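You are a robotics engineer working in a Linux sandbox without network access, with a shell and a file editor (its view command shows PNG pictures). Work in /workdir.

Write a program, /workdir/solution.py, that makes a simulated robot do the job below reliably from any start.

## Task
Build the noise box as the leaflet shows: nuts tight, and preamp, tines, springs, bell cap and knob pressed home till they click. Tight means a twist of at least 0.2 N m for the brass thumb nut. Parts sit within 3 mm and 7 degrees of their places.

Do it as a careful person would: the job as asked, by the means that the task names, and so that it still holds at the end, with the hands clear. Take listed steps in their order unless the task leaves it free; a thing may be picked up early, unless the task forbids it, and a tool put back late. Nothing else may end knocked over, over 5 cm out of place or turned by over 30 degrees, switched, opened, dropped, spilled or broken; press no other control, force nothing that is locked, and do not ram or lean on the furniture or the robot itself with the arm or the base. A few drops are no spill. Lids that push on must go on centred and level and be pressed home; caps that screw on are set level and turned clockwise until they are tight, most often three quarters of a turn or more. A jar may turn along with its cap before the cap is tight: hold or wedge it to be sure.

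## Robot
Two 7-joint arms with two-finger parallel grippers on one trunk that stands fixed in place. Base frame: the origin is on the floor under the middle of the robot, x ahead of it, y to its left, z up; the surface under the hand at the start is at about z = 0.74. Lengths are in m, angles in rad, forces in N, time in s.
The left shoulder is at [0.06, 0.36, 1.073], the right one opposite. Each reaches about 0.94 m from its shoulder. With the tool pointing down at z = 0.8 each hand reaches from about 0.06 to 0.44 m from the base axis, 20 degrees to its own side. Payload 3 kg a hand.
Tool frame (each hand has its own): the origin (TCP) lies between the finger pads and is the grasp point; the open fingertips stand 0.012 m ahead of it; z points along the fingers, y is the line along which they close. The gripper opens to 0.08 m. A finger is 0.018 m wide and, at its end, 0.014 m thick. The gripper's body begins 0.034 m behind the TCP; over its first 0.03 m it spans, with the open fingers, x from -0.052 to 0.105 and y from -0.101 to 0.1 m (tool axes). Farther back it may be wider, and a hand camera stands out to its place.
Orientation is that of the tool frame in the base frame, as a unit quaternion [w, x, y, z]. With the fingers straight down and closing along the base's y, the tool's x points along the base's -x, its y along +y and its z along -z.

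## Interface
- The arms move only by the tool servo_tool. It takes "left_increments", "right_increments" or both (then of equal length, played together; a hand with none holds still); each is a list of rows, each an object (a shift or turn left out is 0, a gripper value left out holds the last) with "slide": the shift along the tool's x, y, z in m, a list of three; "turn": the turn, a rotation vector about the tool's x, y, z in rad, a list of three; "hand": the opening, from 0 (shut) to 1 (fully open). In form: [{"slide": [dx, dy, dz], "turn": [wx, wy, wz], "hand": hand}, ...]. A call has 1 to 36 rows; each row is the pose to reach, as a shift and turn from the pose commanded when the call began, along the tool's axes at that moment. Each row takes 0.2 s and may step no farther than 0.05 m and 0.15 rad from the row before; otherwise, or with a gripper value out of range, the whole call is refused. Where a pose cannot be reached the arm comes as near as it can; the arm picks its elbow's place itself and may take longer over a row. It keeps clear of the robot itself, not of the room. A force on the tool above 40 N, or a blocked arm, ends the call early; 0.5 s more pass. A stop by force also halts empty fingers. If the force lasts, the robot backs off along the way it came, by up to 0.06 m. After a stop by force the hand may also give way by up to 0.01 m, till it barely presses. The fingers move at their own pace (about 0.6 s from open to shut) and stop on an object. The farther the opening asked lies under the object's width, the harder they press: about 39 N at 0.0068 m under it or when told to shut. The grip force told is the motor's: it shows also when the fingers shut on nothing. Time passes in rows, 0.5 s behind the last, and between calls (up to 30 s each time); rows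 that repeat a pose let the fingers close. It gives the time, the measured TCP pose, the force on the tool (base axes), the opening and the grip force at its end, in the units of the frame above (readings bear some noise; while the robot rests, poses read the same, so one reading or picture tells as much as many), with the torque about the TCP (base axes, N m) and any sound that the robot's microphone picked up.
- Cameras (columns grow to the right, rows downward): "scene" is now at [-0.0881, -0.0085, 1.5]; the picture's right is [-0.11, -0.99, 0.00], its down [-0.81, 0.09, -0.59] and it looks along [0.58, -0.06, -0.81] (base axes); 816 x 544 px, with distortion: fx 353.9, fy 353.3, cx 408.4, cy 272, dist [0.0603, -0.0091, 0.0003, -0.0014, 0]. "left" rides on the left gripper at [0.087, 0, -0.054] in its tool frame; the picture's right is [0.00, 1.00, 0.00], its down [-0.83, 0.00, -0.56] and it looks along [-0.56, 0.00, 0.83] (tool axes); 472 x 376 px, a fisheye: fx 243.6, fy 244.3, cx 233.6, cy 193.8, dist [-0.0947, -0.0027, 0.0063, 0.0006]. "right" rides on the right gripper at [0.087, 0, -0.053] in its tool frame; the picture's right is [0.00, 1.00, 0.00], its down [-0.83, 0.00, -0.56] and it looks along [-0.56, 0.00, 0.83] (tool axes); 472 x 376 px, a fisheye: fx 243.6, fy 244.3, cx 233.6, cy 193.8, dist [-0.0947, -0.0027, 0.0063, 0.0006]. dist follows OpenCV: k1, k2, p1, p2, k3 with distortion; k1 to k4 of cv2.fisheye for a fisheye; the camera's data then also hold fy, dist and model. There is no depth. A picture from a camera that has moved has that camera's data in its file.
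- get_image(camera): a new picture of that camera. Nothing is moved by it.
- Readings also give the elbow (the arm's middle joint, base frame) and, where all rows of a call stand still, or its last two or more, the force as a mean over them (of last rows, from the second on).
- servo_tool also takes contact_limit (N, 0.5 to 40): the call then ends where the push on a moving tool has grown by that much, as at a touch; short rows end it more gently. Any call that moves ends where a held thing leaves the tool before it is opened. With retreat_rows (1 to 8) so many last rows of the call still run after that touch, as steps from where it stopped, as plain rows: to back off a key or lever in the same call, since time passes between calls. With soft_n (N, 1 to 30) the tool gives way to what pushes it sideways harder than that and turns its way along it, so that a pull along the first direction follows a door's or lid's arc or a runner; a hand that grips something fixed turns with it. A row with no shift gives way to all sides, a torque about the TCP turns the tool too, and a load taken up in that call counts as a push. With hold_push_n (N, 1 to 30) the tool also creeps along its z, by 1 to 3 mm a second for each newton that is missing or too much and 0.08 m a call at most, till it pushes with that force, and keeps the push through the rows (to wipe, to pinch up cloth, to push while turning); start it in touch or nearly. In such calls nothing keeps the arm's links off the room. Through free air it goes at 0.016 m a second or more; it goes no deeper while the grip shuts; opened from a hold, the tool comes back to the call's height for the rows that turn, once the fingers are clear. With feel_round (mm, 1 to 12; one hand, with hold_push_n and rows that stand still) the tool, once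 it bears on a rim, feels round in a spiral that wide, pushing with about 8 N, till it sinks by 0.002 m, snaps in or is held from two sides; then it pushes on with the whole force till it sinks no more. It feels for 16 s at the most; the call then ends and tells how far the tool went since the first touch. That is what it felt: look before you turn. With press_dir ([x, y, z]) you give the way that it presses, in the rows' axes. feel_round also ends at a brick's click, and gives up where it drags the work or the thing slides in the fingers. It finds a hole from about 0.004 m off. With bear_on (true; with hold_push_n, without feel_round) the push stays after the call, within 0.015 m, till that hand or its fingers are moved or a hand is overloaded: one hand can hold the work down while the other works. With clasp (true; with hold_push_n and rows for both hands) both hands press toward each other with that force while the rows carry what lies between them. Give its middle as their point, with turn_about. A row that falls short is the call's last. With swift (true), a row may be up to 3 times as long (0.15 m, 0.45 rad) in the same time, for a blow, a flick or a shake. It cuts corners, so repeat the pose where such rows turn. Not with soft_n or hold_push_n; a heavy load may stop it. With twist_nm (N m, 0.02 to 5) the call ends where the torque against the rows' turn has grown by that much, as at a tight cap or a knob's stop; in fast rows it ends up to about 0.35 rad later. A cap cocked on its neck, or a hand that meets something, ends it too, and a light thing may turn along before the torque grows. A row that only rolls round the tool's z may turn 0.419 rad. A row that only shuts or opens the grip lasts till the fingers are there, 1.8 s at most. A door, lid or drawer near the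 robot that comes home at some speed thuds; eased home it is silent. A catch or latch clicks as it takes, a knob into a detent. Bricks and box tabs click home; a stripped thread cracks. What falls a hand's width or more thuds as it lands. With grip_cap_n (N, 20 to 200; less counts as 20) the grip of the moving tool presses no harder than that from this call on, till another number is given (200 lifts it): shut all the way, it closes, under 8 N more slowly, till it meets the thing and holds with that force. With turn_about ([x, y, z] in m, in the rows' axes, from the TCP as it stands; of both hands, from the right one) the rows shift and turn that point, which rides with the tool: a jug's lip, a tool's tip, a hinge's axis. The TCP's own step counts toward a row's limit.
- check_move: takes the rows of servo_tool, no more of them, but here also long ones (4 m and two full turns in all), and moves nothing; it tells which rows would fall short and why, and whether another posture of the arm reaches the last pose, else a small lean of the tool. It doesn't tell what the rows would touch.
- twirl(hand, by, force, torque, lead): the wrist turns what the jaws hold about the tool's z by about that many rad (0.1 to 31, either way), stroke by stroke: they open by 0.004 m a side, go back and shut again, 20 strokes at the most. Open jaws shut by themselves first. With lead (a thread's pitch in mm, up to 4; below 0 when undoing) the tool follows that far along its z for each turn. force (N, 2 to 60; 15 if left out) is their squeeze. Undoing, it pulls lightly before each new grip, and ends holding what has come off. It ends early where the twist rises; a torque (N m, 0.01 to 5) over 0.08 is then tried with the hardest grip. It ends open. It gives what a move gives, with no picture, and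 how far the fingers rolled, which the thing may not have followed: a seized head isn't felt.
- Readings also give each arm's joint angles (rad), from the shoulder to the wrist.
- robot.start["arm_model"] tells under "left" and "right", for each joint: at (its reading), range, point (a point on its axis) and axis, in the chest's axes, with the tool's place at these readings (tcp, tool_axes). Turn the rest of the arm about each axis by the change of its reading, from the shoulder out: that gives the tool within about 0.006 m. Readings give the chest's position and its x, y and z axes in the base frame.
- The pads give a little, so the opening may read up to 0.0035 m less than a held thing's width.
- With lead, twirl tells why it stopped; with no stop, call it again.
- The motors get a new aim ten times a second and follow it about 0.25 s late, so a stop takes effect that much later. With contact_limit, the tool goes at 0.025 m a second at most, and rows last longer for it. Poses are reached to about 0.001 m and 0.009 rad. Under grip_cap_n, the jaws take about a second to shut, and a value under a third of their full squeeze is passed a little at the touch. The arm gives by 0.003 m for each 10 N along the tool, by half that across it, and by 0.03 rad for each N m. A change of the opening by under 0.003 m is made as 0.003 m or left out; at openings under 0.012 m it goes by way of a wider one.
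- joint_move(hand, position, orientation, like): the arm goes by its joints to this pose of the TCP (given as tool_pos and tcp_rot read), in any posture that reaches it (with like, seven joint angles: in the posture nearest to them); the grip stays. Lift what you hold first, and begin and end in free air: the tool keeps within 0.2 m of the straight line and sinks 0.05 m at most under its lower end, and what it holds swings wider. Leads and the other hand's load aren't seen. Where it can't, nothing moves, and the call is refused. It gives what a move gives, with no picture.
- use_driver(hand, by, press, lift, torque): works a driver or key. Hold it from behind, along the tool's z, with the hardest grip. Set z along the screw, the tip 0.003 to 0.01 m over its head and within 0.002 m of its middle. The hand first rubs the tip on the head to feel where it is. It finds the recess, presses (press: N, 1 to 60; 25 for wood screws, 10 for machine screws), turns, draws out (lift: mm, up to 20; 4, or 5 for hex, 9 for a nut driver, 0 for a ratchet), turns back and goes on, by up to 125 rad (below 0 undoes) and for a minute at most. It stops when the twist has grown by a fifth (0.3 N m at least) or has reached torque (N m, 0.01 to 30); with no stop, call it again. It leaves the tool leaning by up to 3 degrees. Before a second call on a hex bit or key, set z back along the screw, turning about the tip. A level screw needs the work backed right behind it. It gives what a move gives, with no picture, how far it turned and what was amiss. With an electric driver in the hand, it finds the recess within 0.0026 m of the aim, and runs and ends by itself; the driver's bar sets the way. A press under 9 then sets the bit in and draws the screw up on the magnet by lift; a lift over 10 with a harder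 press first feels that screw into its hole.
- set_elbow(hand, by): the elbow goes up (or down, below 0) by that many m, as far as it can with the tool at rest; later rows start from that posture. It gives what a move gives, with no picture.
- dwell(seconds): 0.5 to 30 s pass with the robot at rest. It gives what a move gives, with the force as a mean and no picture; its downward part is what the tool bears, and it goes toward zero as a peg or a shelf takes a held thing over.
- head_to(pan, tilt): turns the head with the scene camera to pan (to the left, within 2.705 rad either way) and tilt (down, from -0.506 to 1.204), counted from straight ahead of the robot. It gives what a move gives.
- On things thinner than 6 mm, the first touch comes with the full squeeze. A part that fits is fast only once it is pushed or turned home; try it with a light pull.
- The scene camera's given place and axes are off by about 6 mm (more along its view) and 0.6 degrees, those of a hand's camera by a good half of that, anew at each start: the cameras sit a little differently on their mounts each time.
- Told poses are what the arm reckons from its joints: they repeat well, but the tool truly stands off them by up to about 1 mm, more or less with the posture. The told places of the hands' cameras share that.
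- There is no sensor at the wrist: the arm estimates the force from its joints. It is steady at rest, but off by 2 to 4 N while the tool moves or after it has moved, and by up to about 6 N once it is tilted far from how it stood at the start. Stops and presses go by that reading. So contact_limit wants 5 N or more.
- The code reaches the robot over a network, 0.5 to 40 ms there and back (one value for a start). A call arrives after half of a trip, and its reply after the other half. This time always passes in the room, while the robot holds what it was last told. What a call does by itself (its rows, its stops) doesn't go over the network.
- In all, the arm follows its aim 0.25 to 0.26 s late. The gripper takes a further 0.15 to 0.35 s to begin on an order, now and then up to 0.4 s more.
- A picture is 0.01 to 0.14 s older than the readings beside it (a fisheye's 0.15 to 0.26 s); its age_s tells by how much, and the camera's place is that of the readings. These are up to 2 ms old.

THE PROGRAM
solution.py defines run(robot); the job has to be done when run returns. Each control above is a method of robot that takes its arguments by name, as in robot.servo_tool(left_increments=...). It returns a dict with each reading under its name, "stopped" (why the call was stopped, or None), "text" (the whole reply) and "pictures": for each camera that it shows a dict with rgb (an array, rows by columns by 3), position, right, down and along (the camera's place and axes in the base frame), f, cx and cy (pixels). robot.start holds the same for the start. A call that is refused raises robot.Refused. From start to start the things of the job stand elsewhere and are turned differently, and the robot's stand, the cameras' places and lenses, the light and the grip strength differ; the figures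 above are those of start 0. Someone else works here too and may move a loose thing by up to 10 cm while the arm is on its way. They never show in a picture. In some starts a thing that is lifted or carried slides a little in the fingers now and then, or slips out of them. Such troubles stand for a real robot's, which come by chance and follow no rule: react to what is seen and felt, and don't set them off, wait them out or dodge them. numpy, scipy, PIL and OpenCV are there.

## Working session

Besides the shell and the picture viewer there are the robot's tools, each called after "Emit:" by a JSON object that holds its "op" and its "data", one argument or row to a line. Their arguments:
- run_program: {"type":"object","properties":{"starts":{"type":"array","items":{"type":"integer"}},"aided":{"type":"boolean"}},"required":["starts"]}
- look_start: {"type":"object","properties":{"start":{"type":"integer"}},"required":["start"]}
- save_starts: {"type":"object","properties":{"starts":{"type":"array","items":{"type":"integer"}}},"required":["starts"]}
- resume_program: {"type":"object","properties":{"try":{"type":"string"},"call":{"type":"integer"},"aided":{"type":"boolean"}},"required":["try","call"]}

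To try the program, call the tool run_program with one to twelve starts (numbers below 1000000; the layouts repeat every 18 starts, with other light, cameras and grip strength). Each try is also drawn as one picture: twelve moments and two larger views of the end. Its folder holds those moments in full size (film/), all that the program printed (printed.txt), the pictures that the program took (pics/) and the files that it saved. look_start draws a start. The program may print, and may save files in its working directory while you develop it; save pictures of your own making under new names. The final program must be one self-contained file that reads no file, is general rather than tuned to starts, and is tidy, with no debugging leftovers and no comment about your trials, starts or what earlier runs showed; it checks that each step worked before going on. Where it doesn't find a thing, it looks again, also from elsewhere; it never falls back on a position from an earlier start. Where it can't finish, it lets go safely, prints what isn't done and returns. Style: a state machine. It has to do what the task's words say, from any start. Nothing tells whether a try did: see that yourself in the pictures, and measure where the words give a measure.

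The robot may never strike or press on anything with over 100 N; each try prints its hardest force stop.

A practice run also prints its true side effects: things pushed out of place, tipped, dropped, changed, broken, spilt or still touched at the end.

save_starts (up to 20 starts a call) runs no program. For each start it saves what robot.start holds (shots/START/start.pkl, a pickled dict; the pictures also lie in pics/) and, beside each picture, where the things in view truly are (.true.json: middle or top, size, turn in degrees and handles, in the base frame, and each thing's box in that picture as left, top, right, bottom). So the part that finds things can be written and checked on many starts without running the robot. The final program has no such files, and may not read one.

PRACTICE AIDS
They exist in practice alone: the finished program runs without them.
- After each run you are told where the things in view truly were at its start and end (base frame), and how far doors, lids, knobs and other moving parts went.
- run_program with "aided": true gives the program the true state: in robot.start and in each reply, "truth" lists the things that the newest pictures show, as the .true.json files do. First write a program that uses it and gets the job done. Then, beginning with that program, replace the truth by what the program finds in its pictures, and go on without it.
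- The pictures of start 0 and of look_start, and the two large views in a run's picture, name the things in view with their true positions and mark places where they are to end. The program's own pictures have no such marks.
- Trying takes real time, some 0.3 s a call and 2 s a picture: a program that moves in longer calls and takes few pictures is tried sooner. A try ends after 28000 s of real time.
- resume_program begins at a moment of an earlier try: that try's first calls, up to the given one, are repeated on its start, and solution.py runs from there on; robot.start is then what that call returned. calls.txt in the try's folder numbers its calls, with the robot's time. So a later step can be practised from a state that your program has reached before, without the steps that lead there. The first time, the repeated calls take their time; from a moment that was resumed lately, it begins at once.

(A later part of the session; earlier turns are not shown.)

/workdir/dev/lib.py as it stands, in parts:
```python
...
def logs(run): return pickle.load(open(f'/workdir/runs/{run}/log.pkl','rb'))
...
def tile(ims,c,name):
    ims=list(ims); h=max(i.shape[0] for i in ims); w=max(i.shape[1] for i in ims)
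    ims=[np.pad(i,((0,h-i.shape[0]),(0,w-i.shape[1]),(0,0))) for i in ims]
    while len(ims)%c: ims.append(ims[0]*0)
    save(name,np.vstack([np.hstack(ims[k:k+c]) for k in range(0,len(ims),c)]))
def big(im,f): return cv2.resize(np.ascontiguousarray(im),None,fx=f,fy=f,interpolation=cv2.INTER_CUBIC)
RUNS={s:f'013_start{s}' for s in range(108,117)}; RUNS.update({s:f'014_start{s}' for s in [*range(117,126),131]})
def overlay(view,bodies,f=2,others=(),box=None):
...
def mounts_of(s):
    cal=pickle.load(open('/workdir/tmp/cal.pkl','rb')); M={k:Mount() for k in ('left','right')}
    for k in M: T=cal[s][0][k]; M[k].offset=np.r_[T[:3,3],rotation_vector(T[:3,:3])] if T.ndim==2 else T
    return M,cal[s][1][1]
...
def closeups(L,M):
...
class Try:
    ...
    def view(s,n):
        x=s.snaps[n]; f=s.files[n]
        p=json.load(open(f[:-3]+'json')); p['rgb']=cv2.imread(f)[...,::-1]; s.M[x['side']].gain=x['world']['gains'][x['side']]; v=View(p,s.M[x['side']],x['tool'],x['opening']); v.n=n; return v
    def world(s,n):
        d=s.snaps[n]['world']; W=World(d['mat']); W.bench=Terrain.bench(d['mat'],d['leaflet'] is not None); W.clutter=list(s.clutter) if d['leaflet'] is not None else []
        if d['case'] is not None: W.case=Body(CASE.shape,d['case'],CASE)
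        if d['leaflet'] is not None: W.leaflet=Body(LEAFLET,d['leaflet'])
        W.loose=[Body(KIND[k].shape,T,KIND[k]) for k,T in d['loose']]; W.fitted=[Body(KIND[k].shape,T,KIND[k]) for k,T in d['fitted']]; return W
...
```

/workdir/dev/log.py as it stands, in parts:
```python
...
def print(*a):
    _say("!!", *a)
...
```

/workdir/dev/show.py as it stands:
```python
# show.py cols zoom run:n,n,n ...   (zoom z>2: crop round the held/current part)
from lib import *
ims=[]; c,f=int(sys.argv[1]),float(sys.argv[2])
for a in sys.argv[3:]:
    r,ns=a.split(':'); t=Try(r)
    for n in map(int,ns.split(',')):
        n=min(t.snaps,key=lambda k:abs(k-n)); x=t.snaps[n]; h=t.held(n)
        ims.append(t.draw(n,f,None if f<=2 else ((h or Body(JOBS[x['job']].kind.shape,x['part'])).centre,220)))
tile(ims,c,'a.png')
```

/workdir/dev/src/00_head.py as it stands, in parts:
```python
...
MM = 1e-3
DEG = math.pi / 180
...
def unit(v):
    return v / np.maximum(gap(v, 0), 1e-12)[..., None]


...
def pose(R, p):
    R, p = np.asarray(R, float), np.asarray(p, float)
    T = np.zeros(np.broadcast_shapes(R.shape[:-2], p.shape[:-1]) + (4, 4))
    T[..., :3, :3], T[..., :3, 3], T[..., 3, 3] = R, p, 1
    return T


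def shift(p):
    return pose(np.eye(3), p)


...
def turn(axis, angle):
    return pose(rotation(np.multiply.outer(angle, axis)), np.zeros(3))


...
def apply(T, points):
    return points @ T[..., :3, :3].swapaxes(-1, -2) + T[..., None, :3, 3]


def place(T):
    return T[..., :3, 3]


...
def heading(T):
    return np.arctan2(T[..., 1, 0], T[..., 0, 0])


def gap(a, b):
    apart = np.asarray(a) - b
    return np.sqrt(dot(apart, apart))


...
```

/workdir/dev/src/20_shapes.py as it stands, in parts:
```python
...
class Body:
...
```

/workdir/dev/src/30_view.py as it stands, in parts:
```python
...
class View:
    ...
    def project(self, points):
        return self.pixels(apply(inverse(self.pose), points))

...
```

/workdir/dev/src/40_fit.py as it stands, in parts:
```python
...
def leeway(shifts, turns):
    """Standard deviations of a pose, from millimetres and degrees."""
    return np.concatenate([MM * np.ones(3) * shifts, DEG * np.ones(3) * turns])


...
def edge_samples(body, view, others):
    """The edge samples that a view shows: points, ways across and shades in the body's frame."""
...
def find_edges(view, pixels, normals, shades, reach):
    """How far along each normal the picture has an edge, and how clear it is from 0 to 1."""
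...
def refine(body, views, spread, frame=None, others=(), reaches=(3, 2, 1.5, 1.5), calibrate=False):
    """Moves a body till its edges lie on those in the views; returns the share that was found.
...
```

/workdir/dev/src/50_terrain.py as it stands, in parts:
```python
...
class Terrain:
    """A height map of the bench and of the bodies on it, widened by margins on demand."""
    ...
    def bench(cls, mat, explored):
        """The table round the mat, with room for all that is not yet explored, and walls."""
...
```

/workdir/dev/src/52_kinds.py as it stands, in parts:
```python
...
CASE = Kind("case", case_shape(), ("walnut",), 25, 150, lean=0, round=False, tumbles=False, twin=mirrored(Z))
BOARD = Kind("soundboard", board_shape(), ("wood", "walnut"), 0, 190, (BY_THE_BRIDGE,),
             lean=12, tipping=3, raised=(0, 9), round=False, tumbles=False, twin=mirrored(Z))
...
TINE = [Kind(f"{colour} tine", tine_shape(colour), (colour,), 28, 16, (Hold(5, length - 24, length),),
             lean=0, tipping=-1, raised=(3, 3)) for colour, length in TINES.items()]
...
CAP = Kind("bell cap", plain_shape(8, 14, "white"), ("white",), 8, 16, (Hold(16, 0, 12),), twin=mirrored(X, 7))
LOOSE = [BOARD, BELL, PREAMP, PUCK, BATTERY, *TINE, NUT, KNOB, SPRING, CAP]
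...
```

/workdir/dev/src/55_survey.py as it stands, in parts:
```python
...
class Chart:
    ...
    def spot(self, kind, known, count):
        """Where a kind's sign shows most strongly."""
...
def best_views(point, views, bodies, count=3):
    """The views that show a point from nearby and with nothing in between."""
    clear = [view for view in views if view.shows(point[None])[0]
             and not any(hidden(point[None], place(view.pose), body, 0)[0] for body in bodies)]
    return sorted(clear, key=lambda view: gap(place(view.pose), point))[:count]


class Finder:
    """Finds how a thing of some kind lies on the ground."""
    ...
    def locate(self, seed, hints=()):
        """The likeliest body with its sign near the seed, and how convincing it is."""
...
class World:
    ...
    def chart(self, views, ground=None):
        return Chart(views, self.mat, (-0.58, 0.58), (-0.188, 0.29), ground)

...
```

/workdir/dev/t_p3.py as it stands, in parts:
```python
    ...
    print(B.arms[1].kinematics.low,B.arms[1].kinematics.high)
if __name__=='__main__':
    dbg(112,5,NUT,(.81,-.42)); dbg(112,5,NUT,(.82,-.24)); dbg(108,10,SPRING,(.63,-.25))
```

View /workdir/tmp/a.png

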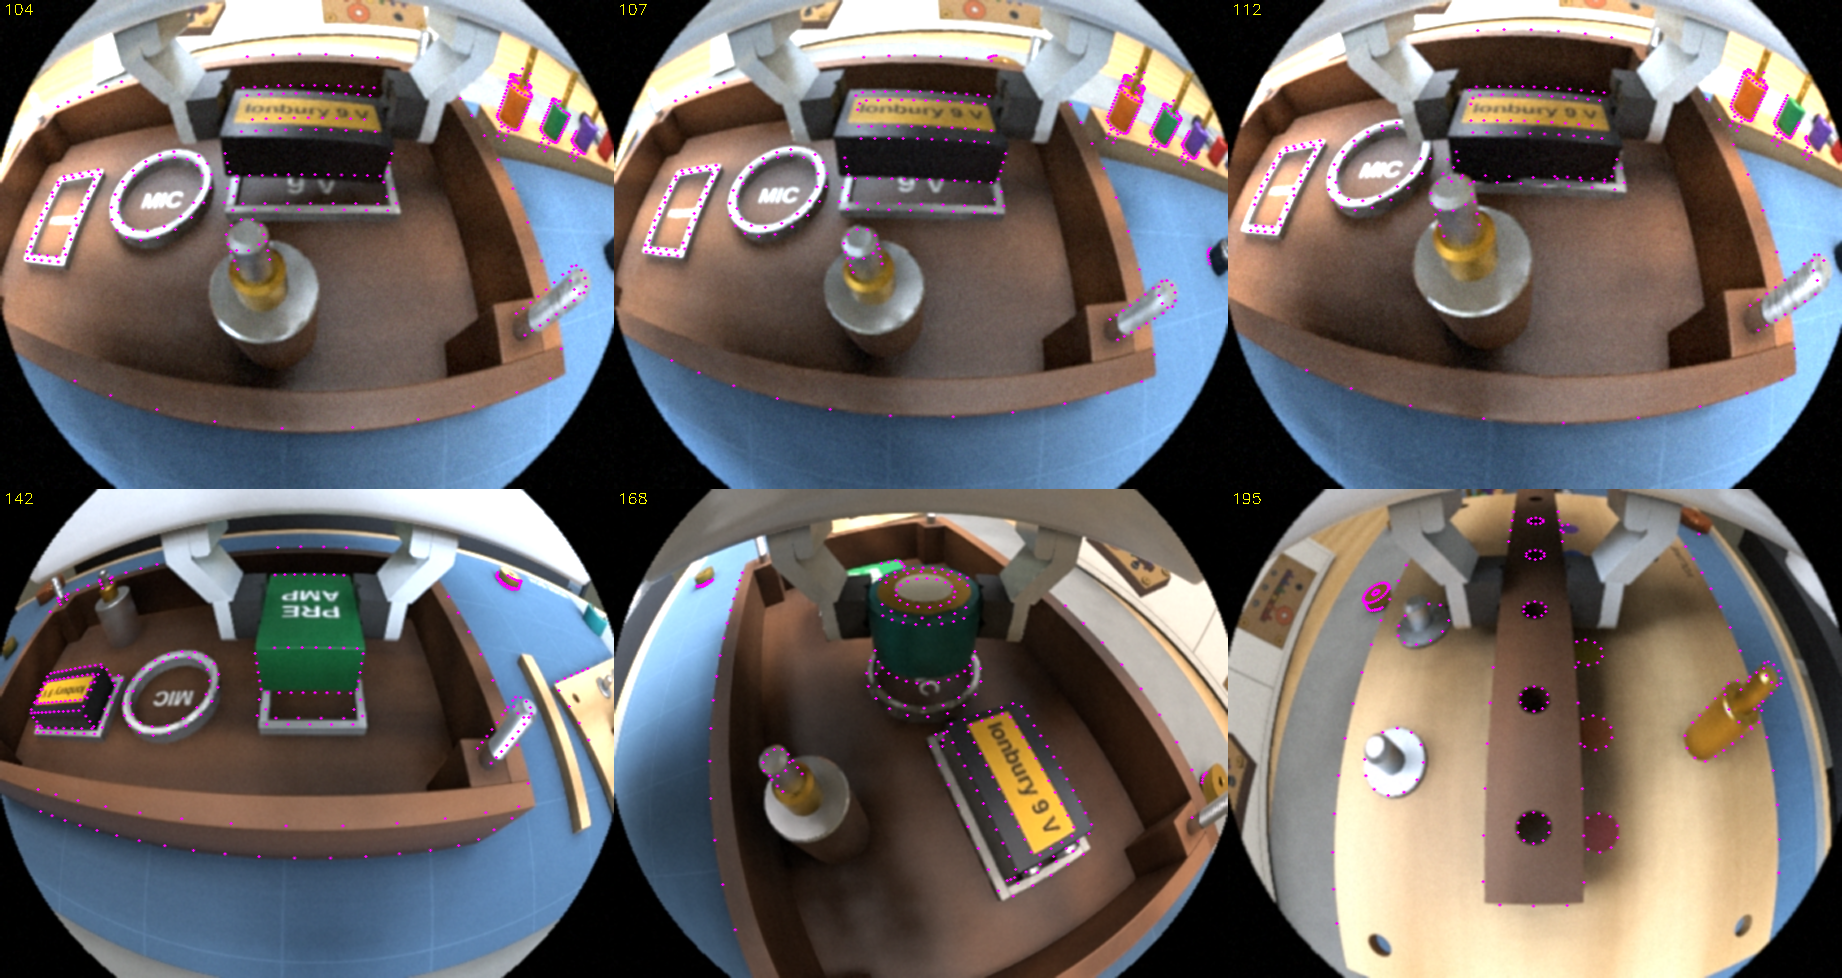

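```bash
cd /workdir/dev; export OMP_NUM_THREADS=1 OPENBLAS_NUM_THREADS=1; python3 - <<'E'
from lib import *
t=Try('181'); N=list(t.snaps); ims=[]
V=[t.view(n) for n in N[:5]]
for m in t.M.values(): m.offset=np.zeros(6)
W=t.world(N[0]); flat=Terrain.bench(W.mat,True)
for seed in W.chart(V).spot(CASE,[],2):
    near=best_views(seed,V,[],1); b,m=Finder(CASE,flat,near).locate(seed); print(seed,[v.n for v in near],m,place(b.pose),heading(b.pose)/DEG); ims.append(overlay(near[0],[b],1))
N2=[n for n in N if t.snaps[n]['state']=='SURVEY' and t.snaps[n]['side']=='right'][:5]
ims=[overlay(v,[],1) for v in V]+[overlay(t.view(n),[],1) for n in N2]+ims
tile(ims,4,'a.png')
E
grep -A12 "== 1 preamp" ../runs/015_start181/log.txt | head -0; sed -n '/== 1 preamp/,/== 2/p' ../runs/015_start181/log.txt | cut -c1-150 | head -48
```

```text
[ 0.617 -0.138  0.779] [16] 0.8487888694611021 [ 0.63  -0.19   0.749] -91.92752086389295
[ 0.623 -0.288  0.779] [16] 0.5247340473902233 [ 0.628 -0.277  0.749] 91.37394949293264
 287    402 == 1 preamp
 287    402   LOCATE
 295    412     locate preamp(-154,-157,9)t0 m1.99 err(-0.0,-0.1,-0.5) t0/0 v [291, 295]
 295    412   PICK
 295    412     grasp left c0.7 w44 lean 0/0 at(0,0,21) 
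 299    421     refine (0.78) d(0.3,0.2,0.0) r(-0.0,-0.0,-0.3) 
 303    427   CARRY
 306    431   ALIGN
 308    432     track (0.59) d(0.1,0.3,0.1) r(-0.0,0.0,0.1) 
 308    432     in hand (0.59,0.76) d(-0.5,-2.6,-1.2) r(-1.3,-0.0,0.0) err(-0.2,-3.4,-2.2) t1/0
 311    434     track (0.57) d(0.1,-0.1,0.1) r(0.0,0.0,0.1) 
 311    434     in hand (0.73,0.72) d(-0.1,-0.1,0.4) r(-0.0,-0.0,-0.0) err(-0.7,-2.4,-2.3) t0/2
 311    434   INSERT
 314    438      . servo_tool left {'contact_limit': 7} z0.7837 F(-1,-0,1) o43.4 stopped in row 6 (left hand): the force on the tool changed by as muc
 314    438     lower (np.float64(0.01159161559889665),)  left 2.8 off(-0.4,-0.4) 
 315    440      . servo_tool left {'hold_push_n': 22} z0.7835 F(-6,4,21) o43.4   
 316    441     press (22,)  left 2.6 off(-0.2,-0.9) 
 317    442      . servo_tool left {'hold_push_n': 30} z0.7828 F(-10,8,30) o43.4   
 318    444     press (30,)  left 1.9 off(-0.1,-1.6) 
 319    445   INSERT
 322    448      . servo_tool left {'contact_limit': 7} z0.7831 F(-0,0,2) o43.4 stopped in row 6 (left hand): the force on the tool changed by as much
 322    448     lower (np.float64(0.010899436313784757),)  left 2.2 off(0.0,-0.6) 
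 323    450      . servo_tool left {'hold_push_n': 22} z0.7831 F(-9,6,23) o43.4   
 324    451     press (22,)  left 2.2 off(0.1,-1.0) 
 325    452      . servo_tool left {'hold_push_n': 30} z0.7830 F(-12,9,29) o43.4   
 326    453     press (30,)  left 1.9 off(0.1,-1.2) 
 327    454   INSERT
 330    458      . servo_tool left {'contact_limit': 7} z0.7829 F(1,1,1) o43.4 stopped in row 6 (left hand): the force on the tool changed by as much 
 330    458     lower (np.float64(0.011378852664742475),)  left 2.0 off(-0.3,-0.8) 
 331    460      . servo_tool left {'hold_push_n': 22} z0.7812 F(-5,3,18) o43.7   
 332    461     press (22,)  left -0.2 off(-0.0,-2.6) 
 333    462      . servo_tool left {'hold_push_n': 30} z0.7792 F(-10,4,29) o43.4   
 334    463     press (30,)  left -1.7 off(0.2,-3.3) 
 335    465   INSERT
 338    468     lower (np.float64(0.011790189158490057),)  left -1.5 off(0.0,-1.1) 
 339    470      . servo_tool left {'hold_push_n': 22} z0.7790 F(-7,5,22) o43.4   
 340    471     press (22,)  left -1.9 off(-0.1,-1.8) 
 341    472      . servo_tool left {'hold_push_n': 30} z0.7772 F(-9,5,26) o43.4   
 342    473     press (30,)  left -3.7 off(0.1,-2.4) 
 343    475 !! preamp, insert: it does not go in
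 343    475   RECOVER
 344    476   SET_DOWN
 350    486   LOCATE
 357    494     locate preamp(-139,-113,9)t0 m1.92 err(0.1,-0.6,-0.4) t0/0 v [353, 357]
 357    494   PICK
 357    494     grasp right c0.7 w44 lean 0/0 at(0,0,21) 
 361    500     refine (0.75) d(-0.4,0.0,-0.0) r(0.0,0.0,-0.1) 
 365    506   CARRY
```

View /workdir/tmp/a.png

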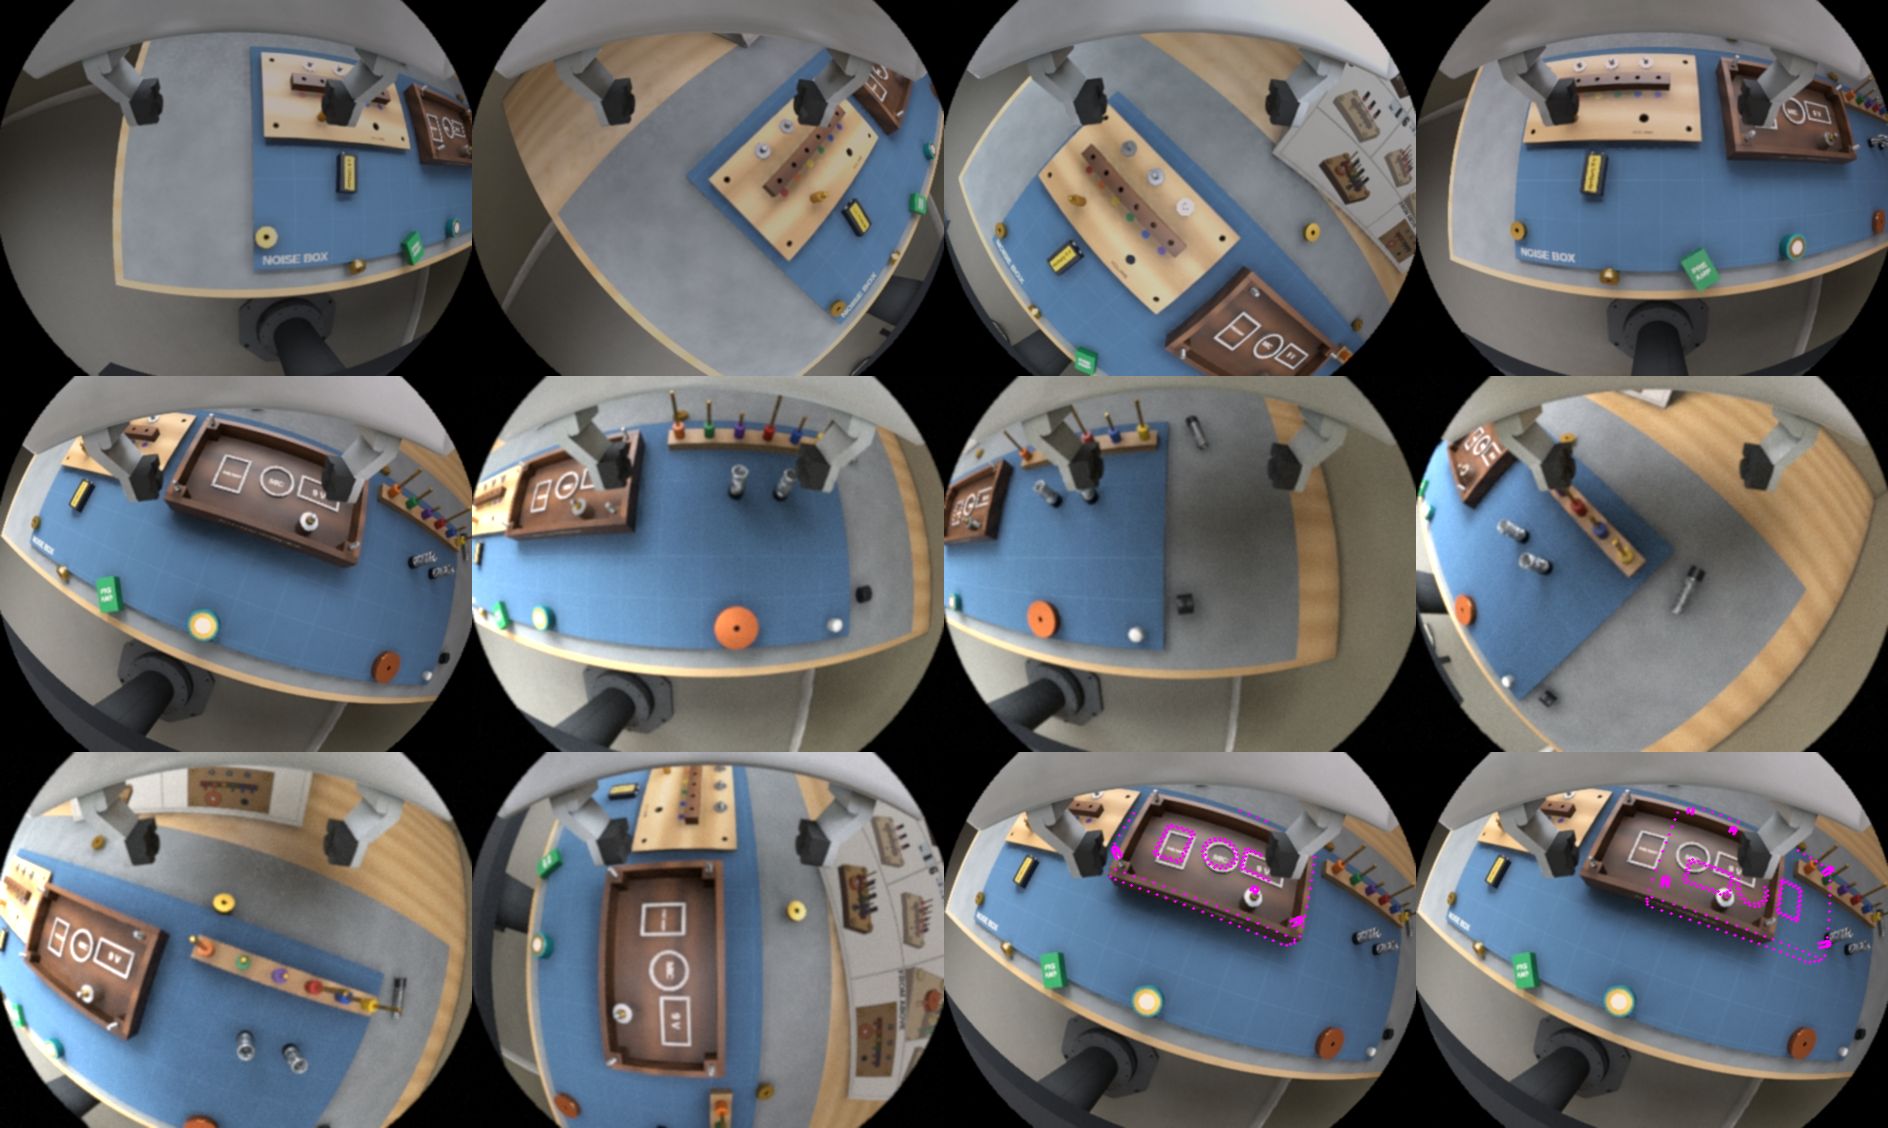

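```bash
cd /workdir/dev; export OMP_NUM_THREADS=1 OPENBLAS_NUM_THREADS=1; python3 - <<'E'
from lib import *
ims=[]
for r,side,k in (('181','left',3),('189','right',0),('194','left',4)):
    t=Try(r); N=[n for n in t.snaps if t.snaps[n]['side']==side and t.snaps[n]['state']=='SURVEY']; v=t.view(N[k]); print(r,side,t.snaps[N[k]]['opening'],v.mount.offset*1e3)
    raw=cv2.imread(t.files[N[k]])[...,::-1]; f=6
    im=big(raw,f).copy()
    for s in (-1,1):
        P=MM*np.array([[x,s*y,z] for x in (-9,9) for y in (40,54) for z in (12,-7)])
        for (u,w),p in zip((v.project(apply(v.tool,P))+.5)*f-.5,P): cv2.circle(im,(int(u),int(w)),3,(255,0,255) if p[0]>0 else (0,255,0),-1)
    ims+= [im[235*f:345*f,55*f:175*f][::-1,::-1],im[235*f:345*f,295*f:415*f][::-1,::-1]]
tile([ims[k] for k in (1,3,5,0,2,4)],3,'a.png')
E
```

```text
181 left 0.0799 [ 2.675  2.545 -7.07  -3.612  0.787 -0.233]
189 right 0.08 [ 2.761 -1.904  2.42   5.305 -1.173 -1.794]
194 left 0.08 [-0.403  1.647  9.878  5.029 -0.269 -0.833]
```

View /workdir/tmp/a.png

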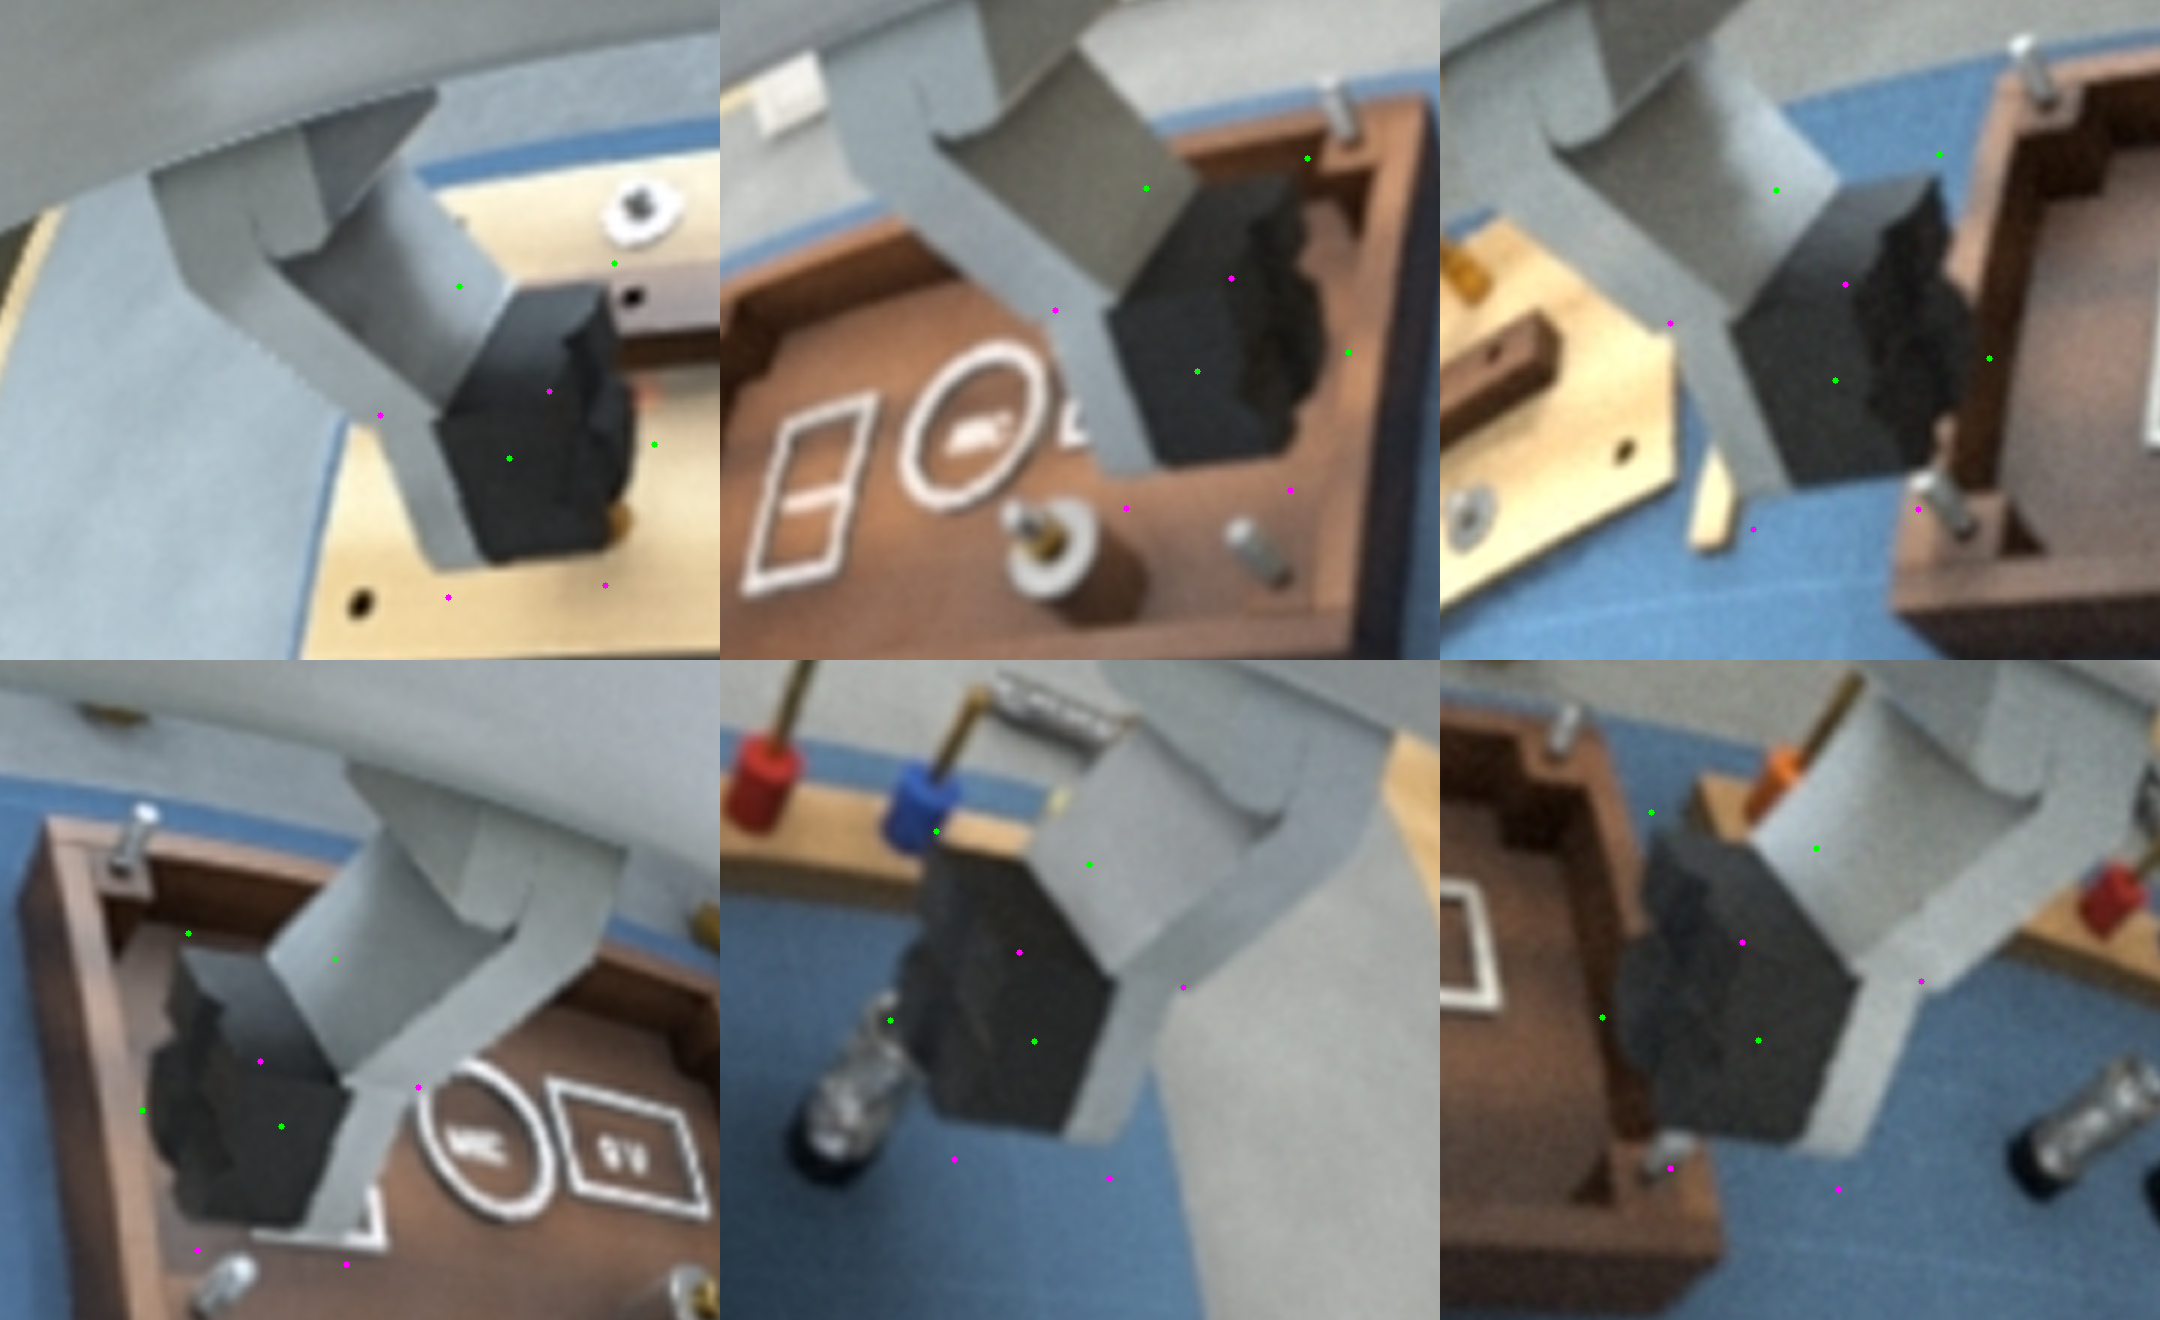

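```bash
cd /workdir/dev; export OMP_NUM_THREADS=1 OPENBLAS_NUM_THREADS=1; grep -h "in hand\|grasp\|lower" ../runs/015_start{181,189,193}/log.txt | cut -c1-130 | head -50; grep -o '"green preamp block"[^}]*' ../shots/1/pics/*scene.true.json | head -2;  python3 show.py 3 4 181:308,311 189:172 | cut -c1-100
```

```text
 260    365     grasp right c1.8 w26 lean 0/0 at(0,-0,21) 
 274    389     in hand (0.72,0.79) d(0.1,0.1,-0.6) r(0.1,-0.0,0.0) err(-0.6,2.1,-0.7) t0/0
 277    392     lower (np.float64(0.010710863916766452),)  left 3.5 off(0.8,0.3) 
 279    394     in hand (0.46,0.62) d(-0.4,-0.4,-1.7) r(0.2,0.1,0.1) err(-0.1,1.4,-0.5) t0/0
 283    398     lower (np.float64(0.011208795814960811),)  left -0.2 off(-0.4,0.3) 
 295    412     grasp left c0.7 w44 lean 0/0 at(0,0,21) 
 308    432     in hand (0.59,0.76) d(-0.5,-2.6,-1.2) r(-1.3,-0.0,0.0) err(-0.2,-3.4,-2.2) t1/0
 311    434     in hand (0.73,0.72) d(-0.1,-0.1,0.4) r(-0.0,-0.0,-0.0) err(-0.7,-2.4,-2.3) t0/2
 314    438     lower (np.float64(0.01159161559889665),)  left 2.8 off(-0.4,-0.4) 
 322    448     lower (np.float64(0.010899436313784757),)  left 2.2 off(0.0,-0.6) 
 330    458     lower (np.float64(0.011378852664742475),)  left 2.0 off(-0.3,-0.8) 
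 338    468     lower (np.float64(0.011790189158490057),)  left -1.5 off(0.0,-1.1) 
 357    494     grasp right c0.7 w44 lean 0/0 at(0,0,21) 
 370    511     in hand (0.46,0.56) d(0.2,0.0,0.8) r(0.2,0.0,-0.0) err(-0.2,0.3,-0.0) t0/0
 373    515     lower (np.float64(0.01057231950328474),)  left 1.4 off(-0.2,-0.1) 
 384    530     grasp right c0.5 w36 lean 0/0 at(-0,-0,21) 
 398    550     in hand (0.52,0.55) d(-0.3,0.2,1.3) r(-0.0,0.1,0.0) err(0.6,1.7,0.3) t0/0
 401    553     lower (np.float64(0.011651954279156548),)  left -0.0 off(0.7,0.5) 
 412    568     grasp left c0.4 w18 lean 10/10 at(0,10,16) 
 133    193     grasp left c2.0 w49 lean 0/0 at(0,-0,21) 
 146    217     in hand (0.35,0.34) d(0.0,-0.3,-2.0) r(0.2,0.0,0.4) err(-0.8,0.5,0.1) t0/3
 149    219     in hand (0.35,0.38) d(-0.1,0.2,0.1) r(0.2,0.1,0.4) err(-0.9,1.0,0.4) t0/3
 152    222     lower (np.float64(0.011175256496115057),)  left 1.3 off(-0.6,0.5) 
 164    238     grasp right c0.8 w44 lean 14/0 at(-0,0,21) 
 176    259     in hand (0.40,0.47) d(0.1,0.0,1.4) r(-0.0,-0.0,0.0) err(1.0,-0.4,-0.2) t0/1
 179    262     lower (np.float64(0.011176888135482895),)  left 3.8 off(0.2,-0.5) 
 190    279     grasp left c0.4 w36 lean 0/0 at(0,0,21) 
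 203    297     in hand (0.49,0.57) d(0.6,-0.2,0.1) r(0.2,-0.0,-0.0) err(0.0,-0.9,-0.9) t0/0
 206    301     lower (np.float64(0.011097846386505458),)  left -0.4 off(0.2,-0.7) 
 216    314     grasp left c0.7 w18 lean 9/10 at(0,10,16) 
  80    133     grasp right c1.7 w26 lean 0/0 at(-0,0,21) 
  94    158     in hand (0.59,0.76) d(-0.1,2.3,-0.4) r(-0.5,-0.0,0.0) err(-0.2,3.0,-1.1) t1/0
  97    160     in hand (0.74,0.74) d(-0.0,-0.0,0.1) r(0.0,0.0,-0.0) err(-0.3,2.5,-0.4) t0/1
 100    163     lower (np.float64(0.011505938655749667),)  left -0.3 off(-0.2,0.1) 
 112    178     grasp left c1.0 w30 lean 0/0 at(0,0,21) 
 125    200     in hand (0.58,0.61) d(-0.0,0.0,0.4) r(0.0,0.1,0.0) err(0.6,-0.1,0.2) t0/0
 128    204     lower (np.float64(0.011061162696630596),)  left 1.5 off(0.5,-0.4) 
 139    219     grasp left c0.4 w36 lean 0/0 at(-0,0,21) 
 152    236     in hand (0.61,0.65) d(0.5,-0.1,1.2) r(0.2,0.0,-0.0) err(0.3,-0.9,0.3) t0/0
 155    240     lower (np.float64(0.010821317512200609),)  left 0.0 off(0.0,-0.4) 
 166    255     grasp right c0.3 w18 lean 0/0 at(-0,10,16) 
"green preamp block", "centre": [0.428, -0.036, 0.758], "size": [0.03, 0.044, 0.019], "yaw": -59.0, "tilt": 0, "foot_top_z": [0.749, 0.768], "box": [370, 301, 387, 319]
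```

View /workdir/tmp/a.png

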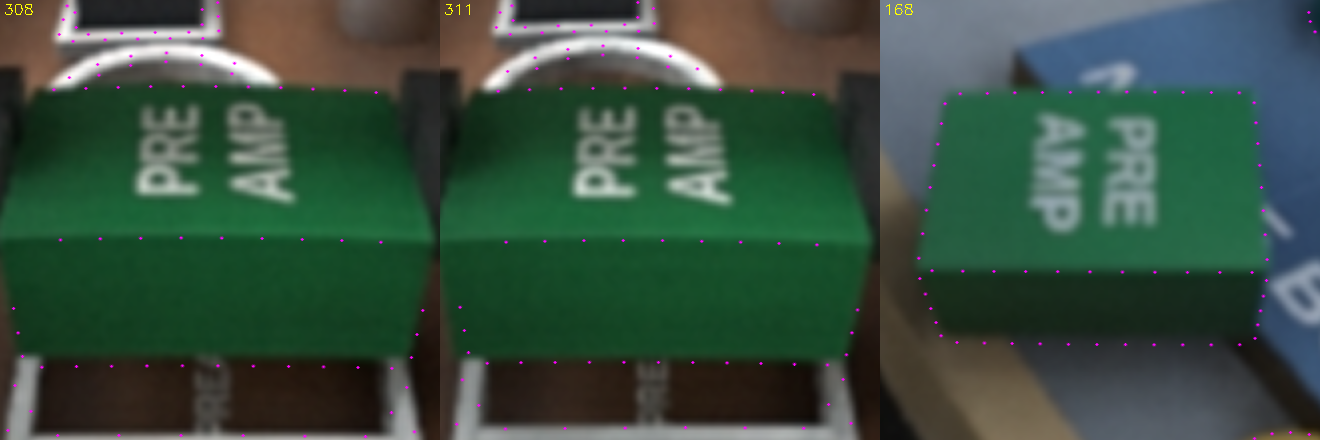

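```bash
cd /workdir/dev; export OMP_NUM_THREADS=1 OPENBLAS_NUM_THREADS=1; cat > t_res.py <<'E'
from lib import *
from collections import defaultdict
def residuals(b,views,acc,others=()):
    for v in views:
        p,a,s=edge_samples(b,v,others)
        if not len(p): continue
        px=v.project(apply(b.pose,p)); d=v.project(apply(b.pose,p+1e-4*a))-px; n=unit(d); miss,w=find_edges(v,px,n,s,3); mm=miss/gap(d,0)*0.1
        for pi,ai,m,wi in zip(p,a,mm,w):
            if wi>.5:
                z=round(pi[2]*1e3,1); levels=sorted({round(x,1) for so in b.shape.solids for x in (so.low,so.high)}|set(getattr(b.shape,'lv',[])))
                r=round(np.hypot(*pi[:2])*1e3) if b.kind.round else '%s%.0f'%(('x',abs(pi[0])*1e3) if abs(ai[0])>abs(ai[1]) else ('y',abs(pi[1])*1e3)) if 0 else ('x' if abs(ai[0])>abs(ai[1]) else 'y')
                onrim=np.isclose(b.shape.sharp[:,2],pi[2]).sum()>8
                acc[b.kind.name][(('z%g'%z+('n' if (place(v.pose)-b.centre)[:2]@(b.pose[:3,:3]@pi)[:2]>0 else 'f')) if onrim else 'side',r)].append(m)
def report(acc):
    for k,d in acc.items(): print(k,' '.join('%s/%s:%+.2f(%d)'%(*g,np.median(m),len(m)) for g,m in sorted(d.items(),key=str) if len(m)>25))
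if __name__=='__main__':
    acc=defaultdict(lambda:defaultdict(list))
    for s in RUNS:
        L=logs(RUNS[s]); M,C=mounts_of(s)
        for t,V in closeups(L,M):
            k=[k for k in LOOSE if (k.name.split()[-1] if k not in TINE else k.name) in t['name'] and k is not CAP][0]
            if t['tilt']>1 or k is BOARD: continue
            T=shift([*t['centre'][:2],t['foot_top_z'][0]])@turn(Z,t['yaw']*DEG); b=Body(k.shape,T,k)
            if refine(b,V,leeway([2,2,.3],[.05,.05,1]))>.3: residuals(b,V,acc)
    report(acc)
E
python3 t_res.py
```

```text
yellow tine side/2:-0.23(675) side/3:-0.32(165) side/7:-0.06(239) side/8:-0.18(519) z15n/7:-0.39(57) z15n/8:-0.46(264) z40f/7:-0.21(68) z40f/8:-0.20(221) z40n/7:+0.19(65) z40n/8:+0.26(286) z95f/2:-0.39(172) z95n/2:-0.03(160) z95n/3:-0.34(27)
spring side/10:-0.31(888) side/9:-0.59(1571) z0n/10:-0.26(799) z14f/10:-0.30(267) z14n/10:-1.24(871) z59f/9:-1.08(412) z59n/9:-0.39(518)
red tine side/2:-0.23(838) side/3:-0.30(303) side/7:-0.03(200) side/8:-0.14(560) z115f/2:-0.27(168) z115n/2:-0.02(149) z115n/3:+0.18(32) z15n/7:-0.23(69) z15n/8:-0.34(264) z40f/7:-0.38(64) z40f/8:-0.47(233) z40n/7:+0.34(69) z40n/8:+0.23(276)
bell side/24:-0.28(206) z0n/24:-0.07(350) z18f/24:-0.25(492) z18f/3:-0.39(179) z18n/24:+0.23(485) z18n/3:+0.01(180)
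thumb nut side/12:-0.56(697) side/13:-0.46(179) z14f/12:-0.32(1583) z14f/13:-0.21(98) z14f/3:-0.26(541) z14n/12:-0.14(1577) z14n/13:-0.15(119) z14n/3:+0.05(545) z4n/12:-0.73(1295) z4n/13:-0.69(100)
preamp side/x:-0.21(141) side/y:-0.08(153) z0n/x:-0.57(166) z0n/y:-0.60(134) z19f/x:-0.05(264) z19f/y:+0.03(192) z19n/x:-0.00(264) z19n/y:-0.07(192)
battery side/x:-0.02(130) side/y:+0.01(152) z0f/y:-0.45(53) z0n/x:-0.36(139) z0n/y:-0.52(244) z17f/x:-0.29(279) z17f/y:-0.09(670) z17n/x:-0.05(283) z17n/y:-0.07(671)
microphone puck side/18:-0.68(319) z0n/18:-0.20(261) z24f/15:-0.12(234) z24f/18:-0.80(352) z24f/9:+0.04(153) z24n/15:-0.20(221) z24n/18:-0.12(384) z24n/9:-0.41(160)
```

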